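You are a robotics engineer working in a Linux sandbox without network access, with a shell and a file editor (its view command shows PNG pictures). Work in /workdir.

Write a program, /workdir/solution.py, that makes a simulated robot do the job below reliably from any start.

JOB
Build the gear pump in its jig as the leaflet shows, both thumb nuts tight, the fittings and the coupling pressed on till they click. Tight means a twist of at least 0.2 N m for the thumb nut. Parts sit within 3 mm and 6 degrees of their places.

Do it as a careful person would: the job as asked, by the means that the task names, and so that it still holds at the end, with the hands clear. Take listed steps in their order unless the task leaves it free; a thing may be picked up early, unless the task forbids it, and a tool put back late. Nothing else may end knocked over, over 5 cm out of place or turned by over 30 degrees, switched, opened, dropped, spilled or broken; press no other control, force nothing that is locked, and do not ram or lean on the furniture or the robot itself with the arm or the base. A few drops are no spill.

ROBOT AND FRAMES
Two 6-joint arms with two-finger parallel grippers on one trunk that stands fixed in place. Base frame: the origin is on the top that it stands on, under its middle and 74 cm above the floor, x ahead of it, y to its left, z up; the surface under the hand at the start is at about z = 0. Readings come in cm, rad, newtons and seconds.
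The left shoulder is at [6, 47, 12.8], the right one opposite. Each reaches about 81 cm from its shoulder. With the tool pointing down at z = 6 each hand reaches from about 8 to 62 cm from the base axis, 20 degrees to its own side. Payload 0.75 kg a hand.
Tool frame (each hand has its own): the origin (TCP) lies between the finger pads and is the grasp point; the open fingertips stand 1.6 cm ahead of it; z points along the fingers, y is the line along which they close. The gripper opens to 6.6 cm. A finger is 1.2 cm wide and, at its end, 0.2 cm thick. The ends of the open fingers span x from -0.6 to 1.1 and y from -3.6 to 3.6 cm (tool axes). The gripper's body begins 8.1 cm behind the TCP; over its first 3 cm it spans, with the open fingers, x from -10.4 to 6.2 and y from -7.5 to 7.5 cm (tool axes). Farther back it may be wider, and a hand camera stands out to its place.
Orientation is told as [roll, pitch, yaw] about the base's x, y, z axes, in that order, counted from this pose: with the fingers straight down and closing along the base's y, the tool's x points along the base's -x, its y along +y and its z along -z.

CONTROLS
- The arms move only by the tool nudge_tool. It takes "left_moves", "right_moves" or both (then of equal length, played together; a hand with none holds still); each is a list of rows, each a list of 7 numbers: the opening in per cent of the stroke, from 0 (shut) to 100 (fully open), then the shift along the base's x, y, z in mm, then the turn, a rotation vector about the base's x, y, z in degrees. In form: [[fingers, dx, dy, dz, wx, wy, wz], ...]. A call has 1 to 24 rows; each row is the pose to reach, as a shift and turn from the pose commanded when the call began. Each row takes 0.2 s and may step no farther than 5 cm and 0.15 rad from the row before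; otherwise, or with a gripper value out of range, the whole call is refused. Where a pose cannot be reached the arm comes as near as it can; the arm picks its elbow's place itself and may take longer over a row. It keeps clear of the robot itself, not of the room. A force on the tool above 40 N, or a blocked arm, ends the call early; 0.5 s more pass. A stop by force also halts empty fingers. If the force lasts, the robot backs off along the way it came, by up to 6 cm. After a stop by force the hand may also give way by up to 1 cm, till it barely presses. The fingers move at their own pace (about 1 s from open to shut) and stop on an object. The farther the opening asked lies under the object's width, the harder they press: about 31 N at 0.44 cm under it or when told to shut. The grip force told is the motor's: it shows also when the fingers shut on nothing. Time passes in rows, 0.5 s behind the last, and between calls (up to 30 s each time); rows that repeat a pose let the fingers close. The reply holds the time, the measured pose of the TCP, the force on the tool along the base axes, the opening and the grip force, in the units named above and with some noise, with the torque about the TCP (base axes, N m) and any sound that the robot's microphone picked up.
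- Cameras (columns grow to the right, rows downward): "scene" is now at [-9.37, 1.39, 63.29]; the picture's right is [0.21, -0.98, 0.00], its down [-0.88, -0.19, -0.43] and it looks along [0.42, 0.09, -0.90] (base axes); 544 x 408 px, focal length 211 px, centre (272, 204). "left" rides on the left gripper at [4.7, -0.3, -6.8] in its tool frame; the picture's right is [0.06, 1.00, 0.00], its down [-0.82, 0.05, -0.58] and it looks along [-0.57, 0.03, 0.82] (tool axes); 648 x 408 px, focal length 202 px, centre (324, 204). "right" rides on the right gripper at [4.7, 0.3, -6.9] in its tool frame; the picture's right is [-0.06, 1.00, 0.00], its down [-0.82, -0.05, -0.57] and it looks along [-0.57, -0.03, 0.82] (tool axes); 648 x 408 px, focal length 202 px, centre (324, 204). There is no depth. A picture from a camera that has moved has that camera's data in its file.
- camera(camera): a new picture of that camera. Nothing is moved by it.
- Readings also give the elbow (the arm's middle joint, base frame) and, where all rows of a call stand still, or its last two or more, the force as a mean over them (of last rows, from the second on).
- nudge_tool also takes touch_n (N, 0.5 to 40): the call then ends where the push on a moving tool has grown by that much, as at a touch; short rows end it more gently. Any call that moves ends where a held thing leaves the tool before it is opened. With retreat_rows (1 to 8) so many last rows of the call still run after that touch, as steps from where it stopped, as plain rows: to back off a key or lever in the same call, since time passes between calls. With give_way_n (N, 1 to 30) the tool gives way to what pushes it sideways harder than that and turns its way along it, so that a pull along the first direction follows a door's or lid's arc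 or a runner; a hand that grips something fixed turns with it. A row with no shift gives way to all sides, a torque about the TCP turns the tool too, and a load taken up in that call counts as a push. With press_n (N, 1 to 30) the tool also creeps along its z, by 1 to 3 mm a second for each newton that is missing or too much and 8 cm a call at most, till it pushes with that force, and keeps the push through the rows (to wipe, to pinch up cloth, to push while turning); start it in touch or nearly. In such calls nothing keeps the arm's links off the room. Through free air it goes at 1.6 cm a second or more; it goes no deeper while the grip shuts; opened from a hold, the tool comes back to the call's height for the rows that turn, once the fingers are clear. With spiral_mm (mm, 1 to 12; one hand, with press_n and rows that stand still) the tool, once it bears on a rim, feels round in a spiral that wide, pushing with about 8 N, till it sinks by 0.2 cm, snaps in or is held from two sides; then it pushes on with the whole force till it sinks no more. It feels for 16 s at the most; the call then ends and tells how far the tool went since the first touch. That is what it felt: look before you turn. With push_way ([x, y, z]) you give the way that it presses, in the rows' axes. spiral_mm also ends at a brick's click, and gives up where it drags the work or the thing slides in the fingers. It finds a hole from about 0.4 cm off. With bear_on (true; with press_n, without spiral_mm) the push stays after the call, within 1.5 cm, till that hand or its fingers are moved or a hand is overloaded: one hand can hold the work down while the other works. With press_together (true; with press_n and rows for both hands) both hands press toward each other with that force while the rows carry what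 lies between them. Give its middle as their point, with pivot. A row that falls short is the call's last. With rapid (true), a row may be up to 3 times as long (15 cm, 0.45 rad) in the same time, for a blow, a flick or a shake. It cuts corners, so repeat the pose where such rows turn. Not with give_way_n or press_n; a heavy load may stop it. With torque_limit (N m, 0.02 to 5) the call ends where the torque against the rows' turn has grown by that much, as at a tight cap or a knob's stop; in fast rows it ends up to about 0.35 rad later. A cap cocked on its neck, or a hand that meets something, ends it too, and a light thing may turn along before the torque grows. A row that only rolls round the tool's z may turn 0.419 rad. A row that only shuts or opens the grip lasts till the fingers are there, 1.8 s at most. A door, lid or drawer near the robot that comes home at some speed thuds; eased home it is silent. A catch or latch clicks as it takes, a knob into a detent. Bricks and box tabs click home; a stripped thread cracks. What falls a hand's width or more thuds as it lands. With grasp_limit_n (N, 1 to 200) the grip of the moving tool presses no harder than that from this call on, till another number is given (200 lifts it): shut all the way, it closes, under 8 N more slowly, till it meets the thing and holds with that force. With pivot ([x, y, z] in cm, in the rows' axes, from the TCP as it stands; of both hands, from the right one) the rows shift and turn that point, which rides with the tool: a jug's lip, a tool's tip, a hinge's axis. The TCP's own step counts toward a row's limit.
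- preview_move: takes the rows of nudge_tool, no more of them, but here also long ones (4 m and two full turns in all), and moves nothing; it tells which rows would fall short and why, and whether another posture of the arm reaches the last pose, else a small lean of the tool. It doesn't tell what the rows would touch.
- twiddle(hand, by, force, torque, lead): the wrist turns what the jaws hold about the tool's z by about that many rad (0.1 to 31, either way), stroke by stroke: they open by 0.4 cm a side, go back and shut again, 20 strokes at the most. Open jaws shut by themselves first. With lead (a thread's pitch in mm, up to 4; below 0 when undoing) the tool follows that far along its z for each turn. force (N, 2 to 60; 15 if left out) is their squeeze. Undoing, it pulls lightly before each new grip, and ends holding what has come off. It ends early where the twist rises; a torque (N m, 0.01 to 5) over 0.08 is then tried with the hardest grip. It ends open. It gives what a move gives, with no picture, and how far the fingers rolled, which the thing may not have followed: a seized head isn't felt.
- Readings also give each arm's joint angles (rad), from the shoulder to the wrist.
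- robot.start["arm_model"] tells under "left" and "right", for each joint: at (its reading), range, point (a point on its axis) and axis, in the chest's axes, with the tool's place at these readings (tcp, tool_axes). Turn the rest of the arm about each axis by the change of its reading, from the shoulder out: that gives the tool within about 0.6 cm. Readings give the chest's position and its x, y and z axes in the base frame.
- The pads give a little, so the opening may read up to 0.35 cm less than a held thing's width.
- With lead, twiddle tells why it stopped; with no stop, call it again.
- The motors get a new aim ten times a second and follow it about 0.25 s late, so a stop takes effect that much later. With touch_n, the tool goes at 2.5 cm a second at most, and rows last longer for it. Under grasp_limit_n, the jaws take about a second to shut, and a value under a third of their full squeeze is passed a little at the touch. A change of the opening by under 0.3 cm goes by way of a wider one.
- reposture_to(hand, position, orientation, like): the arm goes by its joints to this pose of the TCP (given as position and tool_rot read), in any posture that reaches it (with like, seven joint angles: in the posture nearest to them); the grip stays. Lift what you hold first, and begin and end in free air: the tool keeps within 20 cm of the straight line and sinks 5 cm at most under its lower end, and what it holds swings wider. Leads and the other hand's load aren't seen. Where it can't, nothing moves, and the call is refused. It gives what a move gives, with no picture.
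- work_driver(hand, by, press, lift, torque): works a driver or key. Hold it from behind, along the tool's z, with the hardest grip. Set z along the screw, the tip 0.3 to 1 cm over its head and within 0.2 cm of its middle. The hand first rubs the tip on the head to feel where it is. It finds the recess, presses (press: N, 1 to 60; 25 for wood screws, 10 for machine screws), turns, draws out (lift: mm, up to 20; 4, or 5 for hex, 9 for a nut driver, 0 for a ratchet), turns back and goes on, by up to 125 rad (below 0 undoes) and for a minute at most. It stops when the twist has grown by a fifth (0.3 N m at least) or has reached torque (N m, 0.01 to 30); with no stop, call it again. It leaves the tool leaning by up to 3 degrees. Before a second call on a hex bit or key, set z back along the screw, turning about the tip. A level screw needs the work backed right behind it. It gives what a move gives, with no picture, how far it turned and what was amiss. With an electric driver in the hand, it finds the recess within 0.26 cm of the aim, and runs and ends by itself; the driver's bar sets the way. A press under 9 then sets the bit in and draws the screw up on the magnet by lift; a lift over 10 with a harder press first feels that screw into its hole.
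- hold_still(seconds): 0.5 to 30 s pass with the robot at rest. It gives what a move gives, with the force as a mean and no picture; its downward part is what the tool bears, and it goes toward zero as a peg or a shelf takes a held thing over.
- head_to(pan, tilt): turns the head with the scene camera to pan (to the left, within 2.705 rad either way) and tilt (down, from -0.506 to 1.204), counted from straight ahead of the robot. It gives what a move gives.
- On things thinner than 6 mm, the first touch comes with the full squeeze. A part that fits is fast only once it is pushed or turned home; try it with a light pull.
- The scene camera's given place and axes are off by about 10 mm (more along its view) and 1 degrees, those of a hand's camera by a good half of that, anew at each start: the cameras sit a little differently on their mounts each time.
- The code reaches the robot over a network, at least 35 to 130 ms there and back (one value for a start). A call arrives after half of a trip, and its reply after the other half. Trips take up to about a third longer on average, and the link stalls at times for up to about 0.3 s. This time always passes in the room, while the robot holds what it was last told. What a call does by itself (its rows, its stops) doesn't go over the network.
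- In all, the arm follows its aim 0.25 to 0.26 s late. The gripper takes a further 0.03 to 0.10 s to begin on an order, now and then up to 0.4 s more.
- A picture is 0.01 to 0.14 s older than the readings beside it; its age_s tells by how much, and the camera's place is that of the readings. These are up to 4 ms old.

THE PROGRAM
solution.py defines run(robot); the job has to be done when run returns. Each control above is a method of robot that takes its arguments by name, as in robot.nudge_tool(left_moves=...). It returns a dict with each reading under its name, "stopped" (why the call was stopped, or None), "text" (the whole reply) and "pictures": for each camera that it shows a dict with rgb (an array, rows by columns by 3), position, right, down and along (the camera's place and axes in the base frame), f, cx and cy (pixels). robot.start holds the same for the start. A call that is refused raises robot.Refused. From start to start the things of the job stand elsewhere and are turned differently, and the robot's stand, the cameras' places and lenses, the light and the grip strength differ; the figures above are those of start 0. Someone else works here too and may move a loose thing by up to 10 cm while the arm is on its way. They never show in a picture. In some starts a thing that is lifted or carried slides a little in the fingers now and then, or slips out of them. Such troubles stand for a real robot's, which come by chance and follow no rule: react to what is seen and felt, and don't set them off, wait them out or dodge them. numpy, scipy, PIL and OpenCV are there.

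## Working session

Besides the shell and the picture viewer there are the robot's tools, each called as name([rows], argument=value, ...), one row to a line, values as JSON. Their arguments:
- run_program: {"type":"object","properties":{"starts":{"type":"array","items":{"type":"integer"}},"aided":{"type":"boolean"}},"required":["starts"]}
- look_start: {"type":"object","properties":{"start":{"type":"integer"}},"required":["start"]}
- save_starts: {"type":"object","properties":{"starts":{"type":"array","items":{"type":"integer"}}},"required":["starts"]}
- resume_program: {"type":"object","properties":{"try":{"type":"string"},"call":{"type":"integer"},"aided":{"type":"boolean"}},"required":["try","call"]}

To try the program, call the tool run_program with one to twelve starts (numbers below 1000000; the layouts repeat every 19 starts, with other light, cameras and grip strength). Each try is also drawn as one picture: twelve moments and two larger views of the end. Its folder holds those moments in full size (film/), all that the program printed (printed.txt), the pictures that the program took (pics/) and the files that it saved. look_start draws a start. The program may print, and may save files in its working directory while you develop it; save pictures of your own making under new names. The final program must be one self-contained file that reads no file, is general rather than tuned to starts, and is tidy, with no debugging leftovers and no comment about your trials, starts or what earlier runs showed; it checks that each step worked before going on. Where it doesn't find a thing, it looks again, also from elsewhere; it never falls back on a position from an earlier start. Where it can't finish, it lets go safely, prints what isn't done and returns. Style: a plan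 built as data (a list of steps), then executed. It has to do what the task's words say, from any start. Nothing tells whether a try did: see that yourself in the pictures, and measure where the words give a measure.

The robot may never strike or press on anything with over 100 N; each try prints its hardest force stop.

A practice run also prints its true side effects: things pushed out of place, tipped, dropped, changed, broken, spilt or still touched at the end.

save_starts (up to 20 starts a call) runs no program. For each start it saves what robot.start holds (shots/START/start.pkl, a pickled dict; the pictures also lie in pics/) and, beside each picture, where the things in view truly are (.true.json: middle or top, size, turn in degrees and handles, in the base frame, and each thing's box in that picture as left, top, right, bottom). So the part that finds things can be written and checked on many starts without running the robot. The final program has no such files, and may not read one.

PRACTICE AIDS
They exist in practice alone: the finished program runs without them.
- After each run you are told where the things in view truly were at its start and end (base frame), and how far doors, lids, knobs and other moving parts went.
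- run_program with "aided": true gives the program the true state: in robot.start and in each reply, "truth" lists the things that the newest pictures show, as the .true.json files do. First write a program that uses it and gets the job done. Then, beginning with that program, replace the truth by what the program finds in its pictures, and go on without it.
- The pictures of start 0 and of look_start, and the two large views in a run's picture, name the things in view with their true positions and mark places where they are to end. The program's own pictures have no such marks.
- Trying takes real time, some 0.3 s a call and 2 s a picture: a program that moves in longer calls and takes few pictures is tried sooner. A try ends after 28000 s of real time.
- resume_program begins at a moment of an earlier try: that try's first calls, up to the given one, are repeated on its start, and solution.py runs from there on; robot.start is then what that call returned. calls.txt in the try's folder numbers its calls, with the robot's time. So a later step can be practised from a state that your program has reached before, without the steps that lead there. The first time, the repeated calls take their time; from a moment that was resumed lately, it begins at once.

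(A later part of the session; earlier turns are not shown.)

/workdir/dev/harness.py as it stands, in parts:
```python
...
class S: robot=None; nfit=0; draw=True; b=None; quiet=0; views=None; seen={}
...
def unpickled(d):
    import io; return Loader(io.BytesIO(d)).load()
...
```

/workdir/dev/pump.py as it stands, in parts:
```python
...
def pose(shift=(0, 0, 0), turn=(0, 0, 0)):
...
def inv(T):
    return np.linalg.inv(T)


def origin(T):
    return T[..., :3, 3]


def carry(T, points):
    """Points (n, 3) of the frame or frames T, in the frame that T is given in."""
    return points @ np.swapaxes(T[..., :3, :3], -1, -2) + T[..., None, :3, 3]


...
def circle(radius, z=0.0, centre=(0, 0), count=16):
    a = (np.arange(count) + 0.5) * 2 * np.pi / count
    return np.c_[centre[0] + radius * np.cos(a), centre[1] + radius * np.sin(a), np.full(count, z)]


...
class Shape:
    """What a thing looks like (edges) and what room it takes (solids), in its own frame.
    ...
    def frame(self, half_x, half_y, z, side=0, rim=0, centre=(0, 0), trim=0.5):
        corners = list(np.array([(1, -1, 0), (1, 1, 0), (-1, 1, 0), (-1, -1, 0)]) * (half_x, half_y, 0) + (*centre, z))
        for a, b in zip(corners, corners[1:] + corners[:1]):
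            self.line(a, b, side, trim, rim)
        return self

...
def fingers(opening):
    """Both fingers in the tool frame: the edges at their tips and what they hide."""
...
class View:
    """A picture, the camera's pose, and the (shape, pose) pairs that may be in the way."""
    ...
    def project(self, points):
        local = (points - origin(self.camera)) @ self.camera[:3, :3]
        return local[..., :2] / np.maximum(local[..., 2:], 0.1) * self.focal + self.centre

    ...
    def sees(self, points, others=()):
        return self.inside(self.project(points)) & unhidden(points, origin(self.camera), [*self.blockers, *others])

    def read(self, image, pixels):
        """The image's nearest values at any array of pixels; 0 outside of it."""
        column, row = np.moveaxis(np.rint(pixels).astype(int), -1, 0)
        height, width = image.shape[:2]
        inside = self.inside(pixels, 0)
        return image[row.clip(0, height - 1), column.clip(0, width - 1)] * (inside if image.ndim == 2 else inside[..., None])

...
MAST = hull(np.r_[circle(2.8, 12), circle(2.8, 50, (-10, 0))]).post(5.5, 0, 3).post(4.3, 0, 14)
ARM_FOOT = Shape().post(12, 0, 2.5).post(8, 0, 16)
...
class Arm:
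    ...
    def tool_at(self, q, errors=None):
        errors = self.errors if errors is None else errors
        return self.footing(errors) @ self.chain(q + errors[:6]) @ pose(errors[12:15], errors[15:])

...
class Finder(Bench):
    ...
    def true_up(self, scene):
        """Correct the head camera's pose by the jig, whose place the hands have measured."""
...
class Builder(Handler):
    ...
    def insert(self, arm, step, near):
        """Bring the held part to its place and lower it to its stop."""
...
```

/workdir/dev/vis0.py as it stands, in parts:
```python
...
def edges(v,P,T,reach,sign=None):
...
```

run_program(starts=[48,49,50,51,52,53,54,55,56], aided=true)

```text
start 48: the program ran to its end; ended at 144 s after 82 calls; force stops 0; side effects: none; picture: runs/028_start48/film.png
truly, at the start (base frame, cm): drive gear middle [39.9, -4.6, 3.1], turned 125.0 degrees; idler gear middle [8.5, 1.9, 0.7], turned 117.0 degrees; gear housing middle [25.3, 15.1, 0.8], turned 87.0 degrees; pump cover middle [36.8, 14.4, 0.6], turned 92.0 degrees; flanged bush middle [28.9, -25.5, 1.0], turned -28.0 degrees; small washer middle [14.7, -6.3, 1.4], turned -96.0 degrees; small washer middle [14.2, -11.5, 1.4], turned -96.0 degrees; inlet fitting middle [23.5, 4.1, 2.4], turned -33.0 degrees; outlet fitting middle [32.3, -9.3, 1.6], turned -90.0 degrees; thumb nut middle [8.1, -26.6, 1.2], turned -158.0 degrees; thumb nut middle [0.8, -32.4, 1.2], turned 57.0 degrees; drive coupling middle [23.0, -32.6, 1.5], turned 158.0 degrees; pump base middle [26.5, -6.0, 3.8], turned -90.0 degrees; shaft block middle [15.8, 23.6, 0.9], turned -96.0 degrees; pump leaflet middle [55.4, -6.8, 13.3], turned -87.0 degrees; fitting block middle [16.0,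 -28.5, 0.9], turned -90.0 degrees
truly, at the end (base frame, cm): dowel middle [16.4, 30.2, 2.3], turned -96.0 degrees; dowel middle [16.0, 26.2, 2.3], turned -96.0 degrees; drive gear middle [39.9, -4.6, 3.1], turned 125.0 degrees; idler gear middle [8.5, 1.9, 0.7], turned 117.0 degrees; gear housing middle [25.3, 15.1, 0.8], turned 87.0 degrees; pump cover middle [36.8, 14.4, 0.6], turned 92.0 degrees; flanged bush middle [28.9, -25.5, 1.0], turned -28.0 degrees; small washer middle [14.7, -6.3, 1.4], turned -96.0 degrees; small washer middle [14.2, -11.5, 1.4], turned -96.0 degrees; inlet fitting middle [23.5, 4.1, 2.4], turned -33.0 degrees; outlet fitting middle [32.3, -9.3, 1.6], turned -90.0 degrees; thumb nut middle [8.1, -26.6, 1.2], turned -158.0 degrees; thumb nut middle [0.8, -32.4, 1.2], turned 57.0 degrees; drive coupling middle [23.0, -32.6, 1.5], turned 158.0 degrees; pump base middle [26.5, -6.0, 3.8], turned -90.0 degrees; pump leaflet middle [55.4, -6.8, 13.3], turned -87.0 degrees

start 49: the program ran to its end; ended at 138 s after 67 calls; force stops 0; side effects: none; picture: runs/028_start49/film.png
truly, at the start (base frame, cm): dowel middle [23.4, 20.9, 2.3], turned -85.0 degrees; dowel middle [23.7, 16.9, 2.3], turned -85.0 degrees; idler axle middle [23.7, 31.2, 1.9], turned 77.0 degrees; drive gear middle [14.7, 17.3, 3.1], turned 17.0 degrees; idler gear middle [26.8, 1.4, 0.7], turned -51.0 degrees; gear housing middle [37.9, 33.5, 0.8], turned -123.0 degrees; pump cover middle [48.5, 1.3, 0.6], turned 101.0 degrees; flanged bush middle [19.3, 1.6, 1.0], turned -15.0 degrees; small washer middle [26.8, -8.0, 1.4], turned -81.0 degrees; small washer middle [27.6, -13.2, 1.4], turned -81.0 degrees; inlet fitting middle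 [48.3, -25.4, 1.6], turned 135.0 degrees; outlet fitting middle [36.3, -23.2, 1.6], turned 47.0 degrees; thumb nut middle [42.7, -17.1, 1.2], turned -31.0 degrees; thumb nut middle [50.5, -13.7, 1.2], turned 127.0 degrees; drive coupling middle [35.6, -37.8, 1.5], turned -19.0 degrees; shaft block middle [23.9, 14.3, 0.9], turned -85.0 degrees
truly, at the end (base frame, cm): dowel middle [23.4, 20.9, 2.3], turned -85.0 degrees; dowel middle [23.7, 16.9, 2.3], turned -85.0 degrees; idler axle middle [23.7, 31.2, 1.9], turned 77.0 degrees; drive gear middle [14.7, 17.3, 3.1], turned 17.0 degrees; idler gear middle [26.8, 1.4, 0.7], turned -51.0 degrees; gear housing middle [37.9, 33.5, 0.8], turned -123.0 degrees; pump cover middle [48.5, 1.3, 0.6], turned 101.0 degrees; flanged bush middle [19.3, 1.6, 1.0], turned -15.0 degrees; inlet fitting middle [48.3, -25.4, 1.6], turned 135.0 degrees; outlet fitting middle [36.3, -23.2, 1.6], turned 47.0 degrees; thumb nut middle [42.7, -17.1, 1.2], turned -31.0 degrees; thumb nut middle [50.5, -13.7, 1.2], turned 127.0 degrees; drive coupling middle [35.6, -37.8, 1.5], turned -19.0 degrees; fitting block middle [26.0, -28.5, 0.9], turned -90.0 degrees; ribbed rest middle [27.2, -10.6, 0.6], turned -81.0 degrees; shaft block middle [23.9, 14.3, 0.9], turned -85.0 degrees

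start 50: the program ran to its end; ended at 133 s after 66 calls; force stops 0; side effects: none; picture: runs/028_start50/film.png
truly, at the start (base frame, cm): dowel middle [26.0, 25.1, 2.3], turned -90.0 degrees; dowel middle [26.0, 21.1, 2.3], turned -90.0 degrees; idler axle middle [24.5, -5.7, 1.9], turned -148.0 degrees; drive gear middle [31.8, 16.7, 3.1], turned 153.0 degrees; idler gear middle [49.1, -4.7, 0.7], turned 47.0 degrees; gear housing middle [11.8, 10.0, 0.8], turned 29.0 degrees; pump cover middle [39.3, 21.7, 0.6], turned -87.0 degrees; flanged bush middle [36.1, 7.5, 1.0], turned 15.0 degrees; small washer middle [27.2, -12.5, 1.4], turned -91.0 degrees; small washer middle [27.1, -17.7, 1.4], turned -91.0 degrees; inlet fitting middle [16.6, -15.8, 1.6], turned -93.0 degrees; outlet fitting middle [25.1, 3.0, 1.6], turned -18.0 degrees; thumb nut middle [47.7, -25.4, 1.2], turned 54.0 degrees; thumb nut middle [42.9, -15.6, 1.2], turned -132.0 degrees; drive coupling middle [33.9, -31.2, 1.5], turned 161.0 degrees; ribbed rest middle [27.1, -15.1, 0.6], turned -91.0 degrees
truly, at the end (base frame, cm): idler axle middle [24.5, -5.7, 1.9], turned -148.0 degrees; drive gear middle [31.8, 16.7, 3.1], turned 153.0 degrees; idler gear middle [49.1, -4.7, 0.7], turned 47.0 degrees; gear housing middle [11.8, 10.0, 0.8], turned 29.0 degrees; pump cover middle [39.3, 21.7, 0.6], turned -87.0 degrees; flanged bush middle [36.1, 7.5, 1.0], turned 15.0 degrees; small washer middle [27.2, -12.5, 1.4], turned -91.0 degrees; small washer middle [27.1, -17.7, 1.4], turned -91.0 degrees; inlet fitting middle [16.6, -15.8, 1.6], turned -93.0 degrees; outlet fitting middle [25.1, 3.0, 1.6], turned -18.0 degrees; thumb nut middle [47.7, -25.4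, 1.2], turned 54.0 degrees; thumb nut middle [42.9, -15.6, 1.2], turned -132.0 degrees; drive coupling middle [33.9, -31.2, 1.5], turned 161.0 degrees; fitting block middle [26.0, -28.5, 0.9], turned -90.0 degrees; ribbed rest middle [27.1, -15.1, 0.6], turned -91.0 degrees; shaft block middle [26.0, 18.5, 0.9], turned -90.0 degrees

start 51: the program ran to its end; ended at 125 s after 64 calls; force stops 0; side effects: none; picture: runs/028_start51/film.png
truly, at the start (base frame, cm): dowel middle [19.9, 31.7, 2.3], turned -104.0 degrees; drive gear middle [20.0, 12.3, 3.1], turned -18.0 degrees; idler gear middle [4.5, 24.3, 0.7], turned 35.0 degrees; gear housing middle [27.0, 41.1, 0.8], turned 3.0 degrees; pump cover middle [32.0, 29.1, 0.6], turned -96.0 degrees; flanged bush middle [5.1, -27.2, 1.0], turned 123.0 degrees; outlet fitting middle [29.8, -12.3, 1.6], turned -98.0 degrees; thumb nut middle [33.3, 3.2, 1.2], turned 29.0 degrees; thumb nut middle [28.9, -28.6, 1.2], turned -86.0 degrees; drive coupling middle [40.5, -25.6, 1.5], turned 12.0 degrees; pump carton middle [55.5, -41.0, 5.5], turned -95.0 degrees; shaft block middle [18.3, 25.3, 0.9], turned -104.0 degrees; pump leaflet middle [55.7, 12.8, 13.3], turned -89.0 degrees; fitting block middle [16.0, -18.5, 0.9], turned -90.0 degrees; pump base middle [26.5, 4.0, 3.8], turned -90.0 degrees
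truly, at the end (base frame, cm): idler axle middle [18.0, 4.7, 1.9], turned 154.0 degrees; drive gear middle [20.0, 12.3, 3.1], turned -18.0 degrees; idler gear middle [4.5, 24.3, 0.7], turned 35.0 degrees; gear housing middle [27.0, 41.1, 0.8], turned 3.0 degrees; pump cover middle [32.0, 29.1, 0.6], turned -96.0 degrees; flanged bush middle [5.1, -27.2, 1.0], turned 123.0 degrees; small washer middle [12.9, -6.6, 1.4], turned -66.0 degrees; outlet fitting middle [29.8, -12.3, 1.6], turned -98.0 degrees; thumb nut middle [33.3, 3.2, 1.2], turned 29.0 degrees; thumb nut middle [28.9, -28.6, 1.2], turned -86.0 degrees; drive coupling middle [40.5, -25.6, 1.5], turned 12.0 degrees; fitting block middle [16.0, -18.5, 0.9], turned -90.0 degrees; ribbed rest middle [11.8, -4.2, 0.6], turned -66.0 degrees; shaft block middle [18.3, 25.3, 0.9], turned -104.0 degrees; pump base middle [26.5, 4.0, 3.8], turned -90.0 degrees; pump leaflet middle [55.7, 12.8, 13.3], turned -89.0 degrees

start 52: the program ran to its end; ended at 163 s after 85 calls; force stops 0; side effects: none; picture: runs/028_start52/film.png
truly, at the start (base frame, cm): idler axle middle [11.1, -18.5, 1.9], turned -17.0 degrees; drive gear middle [32.4, 6.4, 3.1], turned -1.0 degrees; idler gear middle [18.0, -1.6, 0.7], turned 139.0 degrees; gear housing middle [25.5, 20.1, 0.8], turned -102.0 degrees; pump cover middle [38.2, 21.8, 0.6], turned 101.0 degrees; flanged bush middle [38.2, -31.7, 1.0], turned -140.0 degrees; small washer middle [15.0, -7.4, 1.4], turned -90.0 degrees; small washer middle [15.0, -12.6, 1.4], turned -90.0 degrees; inlet fitting middle [37.7, -22.7, 1.6], turned 141.0 degrees; outlet fitting middle [-2.1, -12.1, 1.6], turned 27.0 degrees; thumb nut middle [15.5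, -17.8, 1.2], turned 90.0 degrees; thumb nut middle [8.2, -33.6, 1.2], turned -124.0 degrees; drive coupling middle [29.3, -24.2, 1.5], turned -146.0 degrees; pump base middle [26.5, -6.0, 3.8], turned -90.0 degrees; pump leaflet middle [53.9, -9.4, 13.3], turned -95.0 degrees; ribbed rest middle [15.0, -10.0, 0.6], turned -90.0 degrees
truly, at the end (base frame, cm): dowel middle [15.2, 18.8, 2.3], turned -109.0 degrees; dowel middle [13.8, 15.0, 2.3], turned -109.0 degrees; idler axle middle [11.1, -18.5, 1.9], turned -17.0 degrees; drive gear middle [32.4, 6.4, 3.1], turned -1.0 degrees; idler gear middle [18.0, -1.6, 0.7], turned 139.0 degrees; gear housing middle [25.5, 20.1, 0.8], turned -102.0 degrees; pump cover middle [38.2, 21.8, 0.6], turned 101.0 degrees; flanged bush middle [38.2, -31.7, 1.0], turned -140.0 degrees; small washer middle [15.0, -7.4, 1.4], turned -90.0 degrees; small washer middle [15.0, -12.6, 1.4], turned -90.0 degrees; inlet fitting middle [37.7, -22.7, 1.6], turned 141.0 degrees; outlet fitting middle [-2.1, -12.1, 1.6], turned 27.0 degrees; thumb nut middle [15.5, -17.8, 1.2], turned 90.0 degrees; thumb nut middle [8.2, -33.6, 1.2], turned -124.0 degrees; drive coupling middle [29.3, -24.2, 1.5], turned -146.0 degrees; pump base middle [26.5, -6.0, 3.8], turned -90.0 degrees

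start 53: the program ran to its end; ended at 140 s after 66 calls; force stops 0; side effects: none; picture: runs/028_start53/film.png
truly, at the start (base frame, cm): dowel middle [27.4, 19.1, 2.3], turned -108.0 degrees; dowel middle [26.1, 15.4, 2.3], turned -108.0 degrees; idler axle middle [48.6, 6.2, 1.9], turned -175.0 degrees; drive gear middle [46.0, -1.0, 3.1], turned 109.0 degrees; idler gear middle [44.8, -7.8, 0.7], turned 141.0 degrees; gear housing middle [34.9, 18.9, 0.8], turned -87.0 degrees; pump cover middle [46.9, 25.0, 0.6], turned 170.0 degrees; flanged bush middle [32.3, -32.8, 1.0], turned -90.0 degrees; small washer middle [20.7, -7.6, 1.4], turned -106.0 degrees; small washer middle [19.2, -12.6, 1.4], turned -106.0 degrees; inlet fitting middle [48.3, -18.1, 1.6], turned 50.0 degrees; outlet fitting middle [9.7, -26.9, 1.6], turned 74.0 degrees; thumb nut middle [43.5, -20.2, 1.2], turned -174.0 degrees; thumb nut middle [13.0, -6.0, 1.2], turned 168.0 degrees; drive coupling middle [38.6, -34.1, 1.5], turned 162.0 degrees; pump base middle [36.5, -6.0, 3.8], turned -90.0 degrees
truly, at the end (base frame, cm): dowel middle [27.4, 19.1, 2.3], turned -108.0 degrees; dowel middle [26.1, 15.4, 2.3], turned -108.0 degrees; idler axle middle [48.6, 6.2, 1.9], turned -175.0 degrees; drive gear middle [46.0, -1.0, 3.1], turned 109.0 degrees; idler gear middle [44.8, -7.8, 0.7], turned 141.0 degrees; gear housing middle [34.9, 18.9, 0.8], turned -87.0 degrees; pump cover middle [46.9, 25.0, 0.6], turned 170.0 degrees; flanged bush middle [32.3, -32.8, 1.0], turned -90.0 degrees; small washer middle [20.7, -7.6, 1.4], turned -106.0 degrees; small washer middle [19.2, -12.6, 1.4], turned -106.0 degrees; inlet fitting middle [48.3, -18.1, 1.6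], turned 50.0 degrees; outlet fitting middle [9.7, -26.9, 1.6], turned 74.0 degrees; thumb nut middle [43.5, -20.2, 1.2], turned -174.0 degrees; thumb nut middle [13.0, -6.0, 1.2], turned 168.0 degrees; drive coupling middle [38.6, -34.1, 1.5], turned 162.0 degrees; fitting block middle [26.0, -28.5, 0.9], turned -90.0 degrees

start 54: the program ran to its end; ended at 133 s after 63 calls; force stops 0; side effects: none; picture: runs/028_start54/film.png
truly, at the start (base frame, cm): idler axle middle [12.6, 35.6, 1.9], turned 56.0 degrees; drive gear middle [30.6, 32.3, 3.1], turned -155.0 degrees; idler gear middle [6.8, 11.8, 0.7], turned -101.0 degrees; gear housing middle [25.4, 19.3, 0.8], turned -91.0 degrees; pump cover middle [35.4, 14.3, 0.6], turned -121.0 degrees; flanged bush middle [23.1, -20.8, 1.0], turned -24.0 degrees; small washer middle [13.0, -5.5, 1.4], turned -91.0 degrees; outlet fitting middle [26.9, -37.5, 1.6], turned 104.0 degrees; thumb nut middle [28.7, -23.3, 1.2], turned -146.0 degrees; thumb nut middle [9.0, -26.1, 1.2], turned 140.0 degrees; drive coupling middle [34.4, -0.8, 1.5], turned 37.0 degrees; pump base middle [26.5, -6.0, 3.8], turned -90.0 degrees; pump leaflet middle [52.9, -10.5, 13.3], turned -91.0 degrees; shaft block middle [16.7, 18.4, 0.9], turned -96.0 degrees; ribbed rest middle [13.0, -8.1, 0.6], turned -91.0 degrees; fitting block middle [16.0, -28.5, 0.9], turned -90.0 degrees
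truly, at the end (base frame, cm): dowel middle [17.4, 24.9, 2.3], turned -96.0 degrees; dowel middle [17.0, 20.9, 2.3], turned -96.0 degrees; idler axle middle [12.6, 35.6, 1.9], turned 56.0 degrees; drive gear middle [30.6, 32.3, 3.1], turned -155.0 degrees; idler gear middle [6.8, 11.8, 0.7], turned -101.0 degrees; gear housing middle [25.4, 19.3, 0.8], turned -91.0 degrees; pump cover middle [35.4, 14.3, 0.6], turned -121.0 degrees; flanged bush middle [23.1, -20.8, 1.0], turned -24.0 degrees; small washer middle [13.0, -5.5, 1.4], turned -91.0 degrees; small washer middle [13.0, -10.7, 1.4], turned -91.0 degrees; inlet fitting middle [17.0, 1.8, 1.6], turned 84.0 degrees; outlet fitting middle [26.9, -37.5, 1.6], turned 104.0 degrees; thumb nut middle [28.7, -23.3, 1.2], turned -146.0 degrees; thumb nut middle [9.0, -26.1, 1.2], turned 140.0 degrees; drive coupling middle [34.4, -0.8, 1.5], turned 37.0 degrees; fitting block middle [16.0, -28.5, 0.9], turned -90.0 degrees

start 55: the program ran to its end; ended at 132 s after 65 calls; force stops 0; side effects: none; picture: runs/028_start55/film.png
truly, at the start (base frame, cm): idler axle middle [29.0, -2.5, 1.9], turned -28.0 degrees; drive gear middle [18.7, -22.6, 3.1], turned -12.0 degrees; idler gear middle [39.3, -22.3, 0.7], turned -129.0 degrees; gear housing middle [36.5, 20.3, 0.8], turned 79.0 degrees; pump cover middle [47.4, 13.5, 0.6], turned 74.0 degrees; flanged bush middle [27.3, -40.3, 1.0], turned -73.0 degrees; small washer middle [23.7, -7.2, 1.4], turned -90.0 degrees; small washer middle [23.7, -12.4, 1.4], turned -90.0 degrees; inlet fitting middle [45.2, -1.1, 1.6], turned 70.0 degrees; outlet fitting middle [37.7, -36.4, 1.6], turned 151.0 degrees; thumb nut middle [49.3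, 2.7, 1.2], turned 165.0 degrees; thumb nut middle [49.5, -17.5, 1.2], turned -114.0 degrees; drive coupling middle [33.0, -21.7, 1.5], turned 100.0 degrees; ribbed rest middle [23.7, -9.8, 0.6], turned -90.0 degrees; pump base middle [36.5, -6.0, 3.8], turned -90.0 degrees; fitting block middle [26.0, -28.5, 0.9], turned -90.0 degrees
truly, at the end (base frame, cm): dowel middle [13.5, 11.9, 2.3], turned -65.0 degrees; dowel middle [15.2, 8.3, 2.3], turned -65.0 degrees; idler axle middle [29.0, -2.5, 1.9], turned -28.0 degrees; drive gear middle [18.7, -22.6, 3.1], turned -12.0 degrees; idler gear middle [39.3, -22.3, 0.7], turned -129.0 degrees; gear housing middle [36.5, 20.3, 0.8], turned 79.0 degrees; pump cover middle [47.4, 13.5, 0.6], turned 74.0 degrees; small washer middle [23.7, -7.2, 1.4], turned -90.0 degrees; small washer middle [23.7, -12.4, 1.4], turned -90.0 degrees; inlet fitting middle [45.2, -1.1, 1.6], turned 70.0 degrees; outlet fitting middle [37.7, -36.4, 1.6], turned 151.0 degrees; thumb nut middle [49.3, 2.7, 1.2], turned 165.0 degrees; thumb nut middle [49.5, -17.5, 1.2], turned -114.0 degrees; drive coupling middle [33.0, -21.7, 1.5], turned 100.0 degrees; ribbed rest middle [23.7, -9.8, 0.6], turned -90.0 degrees; fitting block middle [26.0, -28.5, 0.9], turned -90.0 degrees

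start 56: the program ran to its end; ended at 129 s after 81 calls; force stops 0; side effects: none; picture: runs/028_start56/film.png
truly, at the start (base frame, cm): drive gear middle [46.8, 5.5, 3.1], turned 18.0 degrees; idler gear middle [46.8, -4.4, 0.7], turned -43.0 degrees; gear housing middle [37.9, 19.8, 0.8], turned -97.0 degrees; pump cover middle [46.5, 17.4, 0.6], turned -87.0 degrees; flanged bush middle [34.5, 7.7, 1.0], turned 89.0 degrees; inlet fitting middle [49.3, -33.0, 1.6], turned -165.0 degrees; outlet fitting middle [37.4, -36.6, 1.6], turned 80.0 degrees; thumb nut middle [18.3, -18.9, 1.2], turned -143.0 degrees; thumb nut middle [44.2, -21.8, 1.2], turned -149.0 degrees; drive coupling middle [33.1, -30.3, 1.5], turned -92.0 degrees; pump base middle [36.5, -6.0, 3.8], turned -90.0 degrees; fitting block middle [26.0, -28.5, 0.9], turned -90.0 degrees; ribbed rest middle [22.5, 0.7, 0.6], turned -95.0 degrees; shaft block middle [18.0, 16.1, 0.9], turned -92.0 degrees; pump leaflet middle [61.4, -2.1, 13.3], turned -92.0 degrees
truly, at the end (base frame, cm): idler axle middle [17.3, 4.6, 1.9], turned -154.0 degrees; drive gear middle [46.8, 5.5, 3.1], turned 18.0 degrees; idler gear middle [46.8, -4.4, 0.7], turned -43.0 degrees; gear housing middle [37.9, 19.8, 0.8], turned -97.0 degrees; pump cover middle [46.5, 17.4, 0.6], turned -87.0 degrees; flanged bush middle [34.5, 7.7, 1.0], turned 89.0 degrees; small washer middle [22.8, 3.3, 1.4], turned -95.0 degrees; small washer middle [22.3, -1.9, 1.4], turned -95.0 degrees; inlet fitting middle [49.3, -33.0, 1.6], turned -165.0 degrees; outlet fitting middle [37.4, -36.6, 1.6], turned 80.0 degrees; thumb nut middle [18.3, -18.9, 1.2], turned -143.0 degrees; thumb nut middle [44.2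, -21.8, 1.2], turned -149.0 degrees; drive coupling middle [33.1, -30.3, 1.5], turned -92.0 degrees; pump base middle [36.5, -6.0, 3.8], turned -90.0 degrees; ribbed rest middle [22.5, 0.7, 0.6], turned -95.0 degrees; shaft block middle [18.0, 16.1, 0.9], turned -92.0 degrees
```

```bash
cd /workdir; grep -h -E '^reach|!' runs/027_start40/dbg.txt runs/027_start44/dbg.txt | cut -c1-260
```

```text
reach 0.5 True [105.0 99.1 50.0 0.0 165.1 100.0] [105.1 99.5 49.7 0.0 165.1 99.4] [1.051, 0.801, 0.0, 0.689, 0.0, 1.655, 0.993] [-0.3 0.6 -1.3] 1.2 [-13.2, -21.6, -5.7]
reach 0.4 True [105.0 104.5 40.0 0.0 169.6 100.0] [104.8 104.2 40.7 0.5 169.2 100.4] [1.047, 0.848, 0.0, 0.597, 0.005, 1.696, 1.004] [0.2 -0.4 -0.2] 1.6 [-11.9, -20.9, -5.6]
reach 0.3 True [105.0 109.7 30.0 0.0 174.4 100.0] [104.8 110.1 29.6 -0.2 174.5 99.7] [1.049, 0.911, 0.0, 0.482, -0.002, 1.752, 0.997] [1.3 -0.2 -0.8] 1.5 [5.8, 9.5, 5.4]
reach 0.25 True [105.0 112.3 25.0 0.0 176.8 100.0] [105.2 110.9 27.4 -0.2 175.7 100.1] [1.052, 0.922, 0.0, 0.454, -0.002, 1.766, 1.0] [-1.2 -0.4 1.2] 1.4 [-12.7, -22.3, -6.4]
reach 0.2 True [105.0 114.7 20.0 0.0 179.4 100.0] [105.1 117.0 15.7 -0.0 182.1 100.0] [1.051, 0.983, 0.0, 0.339, 0.0, 1.831, 1.0] [-0.3 0.2 -0.7] 1.4 [-9.9, -15.9, -3.1]
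reach 0.15 True [105.0 117.3 15.0 0.0 181.8 100.0] [104.9 120.2 14.2 0.2 181.5 100.0] [1.049, 1.016, 0.0, 0.318, 0.003, 1.826, 1.0] [0.5 1.1 -14.2] 1.4 [6.5, 11.6, 2.5]
reach 0.1 True [105.0 119.9 10.0 0.0 184.2 100.0] [104.9 114.7 14.7 -0.3 182.0 99.8] [1.049, 0.963, 0.0, 0.319, -0.003, 1.834, 0.997] [0.2 -1.6 16.2] 1.6 [4.1, 7.2, -1.1]
reach 0.3 True [105.0 109.7 30.0 0.0 174.4 100.0] [104.9 111.8 26.9 0.5 175.7 100.4] [1.049, 0.925, 0.0, 0.459, 0.005, 1.761, 1.004] [0.6 1.8 -2.6] 1.4 [14.0, 25.2, 3.7]
reach 0.5 True [105.0 99.1 50.0 0.0 165.1 100.0] [105.0 99.0 50.0 -0.2 165.3 99.7] [1.051, 0.798, 0.0, 0.689, -0.002, 1.658, 0.998] [0.4 -0.6 0.6] 1.4 [15.3, 24.7, 4.2]
reach 0.5 True [105.0 99.1 50.0 0.0 165.1 100.0] [105.0 99.0 50.6 -0.1 164.8 99.7] [1.051, 0.798, 0.0, 0.698, 0.0, 1.651, 0.997] [-0.2 -0.4 -1.5] 1.2 [-12.0, -20.8, -5.5]
reach 0.4 True [105.0 104.3 40.0 0.0 169.8 100.0] [105.0 104.5 39.6 -0.1 170.1 100.5] [1.051, 0.85, 0.0, 0.59, 0.0, 1.703, 1.005] [0.0 0.2 -0.1] 1.3 [-12.2, -21.1, -6.5]
reach 0.3 True [105.0 109.7 30.0 0.0 174.4 100.0] [105.1 109.7 30.7 -0.1 173.7 100.4] [1.051, 0.904, 0.0, 0.499, 0.0, 1.742, 1.004] [-0.2 0.6 -1.8] 1.3 [-12.0, -20.6, -5.5]
reach 0.25 True [105.0 112.3 25.0 0.0 176.8 100.0] [104.8 113.7 22.0 0.6 178.6 99.3] [1.047, 0.948, 0.0, 0.405, 0.007, 1.794, 0.993] [0.3 0.4 0.8] 1.4 [-6.4, -10.0, -1.7]
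reach 0.2 True [105.0 114.7 20.0 0.0 179.4 100.0] [104.8 114.5 20.2 0.1 179.0 99.9] [1.047, 0.956, 0.0, 0.384, 0.002, 1.799, 1.0] [1.3 -0.1 0.7] 1.3 [-8.8, -17.7, -4.3]
reach 0.15 True [105.0 117.3 15.0 0.0 181.8 100.0] [105.0 116.9 15.5 -0.0 181.8 100.0] [1.049, 0.977, 0.0, 0.342, 0.0, 1.824, 1.0] [-0.2 -0.7 0.9] 1.3 [-6.9, -14.6, -2.8]
reach 0.1 True [105.0 119.9 10.0 0.0 184.2 100.0] [105.1 120.6 8.6 -0.0 184.9 100.1] [1.051, 1.021, 0.0, 0.262, 0.0, 1.861, 1.0] [-0.2 0.3 0.1] 1.3 [-4.3, -8.6, -0.5]
reach 0.3 True [105.0 109.7 30.0 0.0 174.4 100.0] [105.4 109.4 30.9 -0.7 173.3 100.0] [1.054, 0.902, 0.0, 0.497, -0.007, 1.738, 1.0] [-0.1 1.2 -0.9] 1.4 [12.9, 23.7, 3.7]
reach 0.5 True [105.0 99.1 50.0 0.0 165.1 100.0] [104.8 98.7 50.5 0.4 164.8 99.8] [1.049, 0.796, 0.0, 0.693, 0.005, 1.653, 0.998] [-0.1 -0.4 0.6] 1.3 [12.8, 22.6, 4.5]
```

```bash
cd /workdir; cat > dev/surv.py <<'E'
"""Offline access to the recorded surveys."""
import sys,os,glob; sys.path.insert(0,'/workdir/dev')
from harness import *
RUNS=sorted(glob.glob('/workdir/runs/*/survey.pk'))
class Dummy:
    class Refused(Exception): pass
    n=0
S.robot=Dummy()
def survey(k,looks=12):
    b,rec,n,(sp,sc),truth=unpickled(open(RUNS[k],'rb').read())
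    arms={a.side:a for a in b.arms}; views=[]
    for side,q,op,p in rec[:n+looks]:
        a=arms[side]; T=a.tool_at(q); v=View(p,T@a.mount,[(fingers(op),T)]); v.joints=q; views.append(v)
    base=[t for t in truth if t['name']=='pump base'][0]['centre']; shift=(origin(b.jig)-base)*[1,1,0]
    for t in truth: t['at']=np.array(t['centre'])+shift
    b.furniture=[(MAST,pose())]+[(ARM_FOOT,pose(a.shoulder*[1,1,0])) for a in b.arms]; b.scenery=[]
    return b,views,View(sp,sc),truth
def named(truth,name): return [t for t in truth if t['name']==name]
def draw(v,segs,scale=2,col=(0,255,0)):
    im=cv2.resize(v.rgb[:,:,::-1],None,fx=scale,fy=scale,interpolation=cv2.INTER_CUBIC)
    for P in segs:
        ok=carry(inv(v.camera),P)[:,2]>1
        for q in v.project(P[ok]): cv2.circle(im,tuple(np.round((q+.5)*scale-.5).astype(int).tolist()),1,col,-1)
    return im
E
cat > tmp/u2.py <<'E'
import sys; sys.path.insert(0,'/workdir/dev')
from surv import *
b,views,scene,truth=survey(6)
scene=b.true_up(scene)
t=named(truth,'pump leaflet')[0]; print(t); T=pose(t['at']*[1,1,0],Z*np.radians(t['yaw']+90))@pose(-9.65*X)
def seg(a,b): return np.linspace(a,b,30)
segs=[carry(T,seg(*p)) for p in [((0,-21,0),(0,21,0)),((0,-21,0),(13.4,-21,26.5)),((0,21,0),(13.4,21,26.5)),((13.4,-21,26.5),(13.4,21,26.5)),((0,21,0),(19.3,21,0)),((0,-21,0),(19.3,-21,0)),((13.4,21,26.5),(19.3,21,0)),((13.4,-21,26.5),(19.3,-21,0))]]
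c=named(truth,'pump carton')
if c:
    C=pose(c[0]['at']*[1,1,0],Z*np.radians(c[0]['yaw']+90)); print(c)
    segs+=[carry(C,Shape(0.7).frame(7,10,z,trim=0).edges[:,:3]) for z in (0,11)]
pts=np.concatenate(segs)
order=np.argsort([-v.sees(pts).sum() for v in views])
ims=[draw(views[i],segs,1.5) for i in order[:5]]+[cv2.resize(draw(scene,segs,1.5),(972,612))]
cv2.imwrite('/workdir/tmp/b.png',np.vstack([np.hstack(ims[i:i+2]) for i in (0,2,4)]))
E
python tmp/u2.py
```

```text
{'name': 'pump leaflet', 'centre': [64.5, -7.2, 13.3], 'size': [42.0, 19.3, 26.5], 'yaw': -93.0, 'tilt': 0, 'foot_top_z': [0.0, 26.5], 'at': array([64.63, -7.65, 13.3 ])}
[{'name': 'pump carton', 'centre': [65.5, -51.0, 5.5], 'size': [20.0, 14.0, 11.0], 'yaw': -95.0, 'tilt': 0, 'foot_top_z': [0.0, 11.0], 'at': array([ 65.63, -51.45,   5.5 ])}]
```

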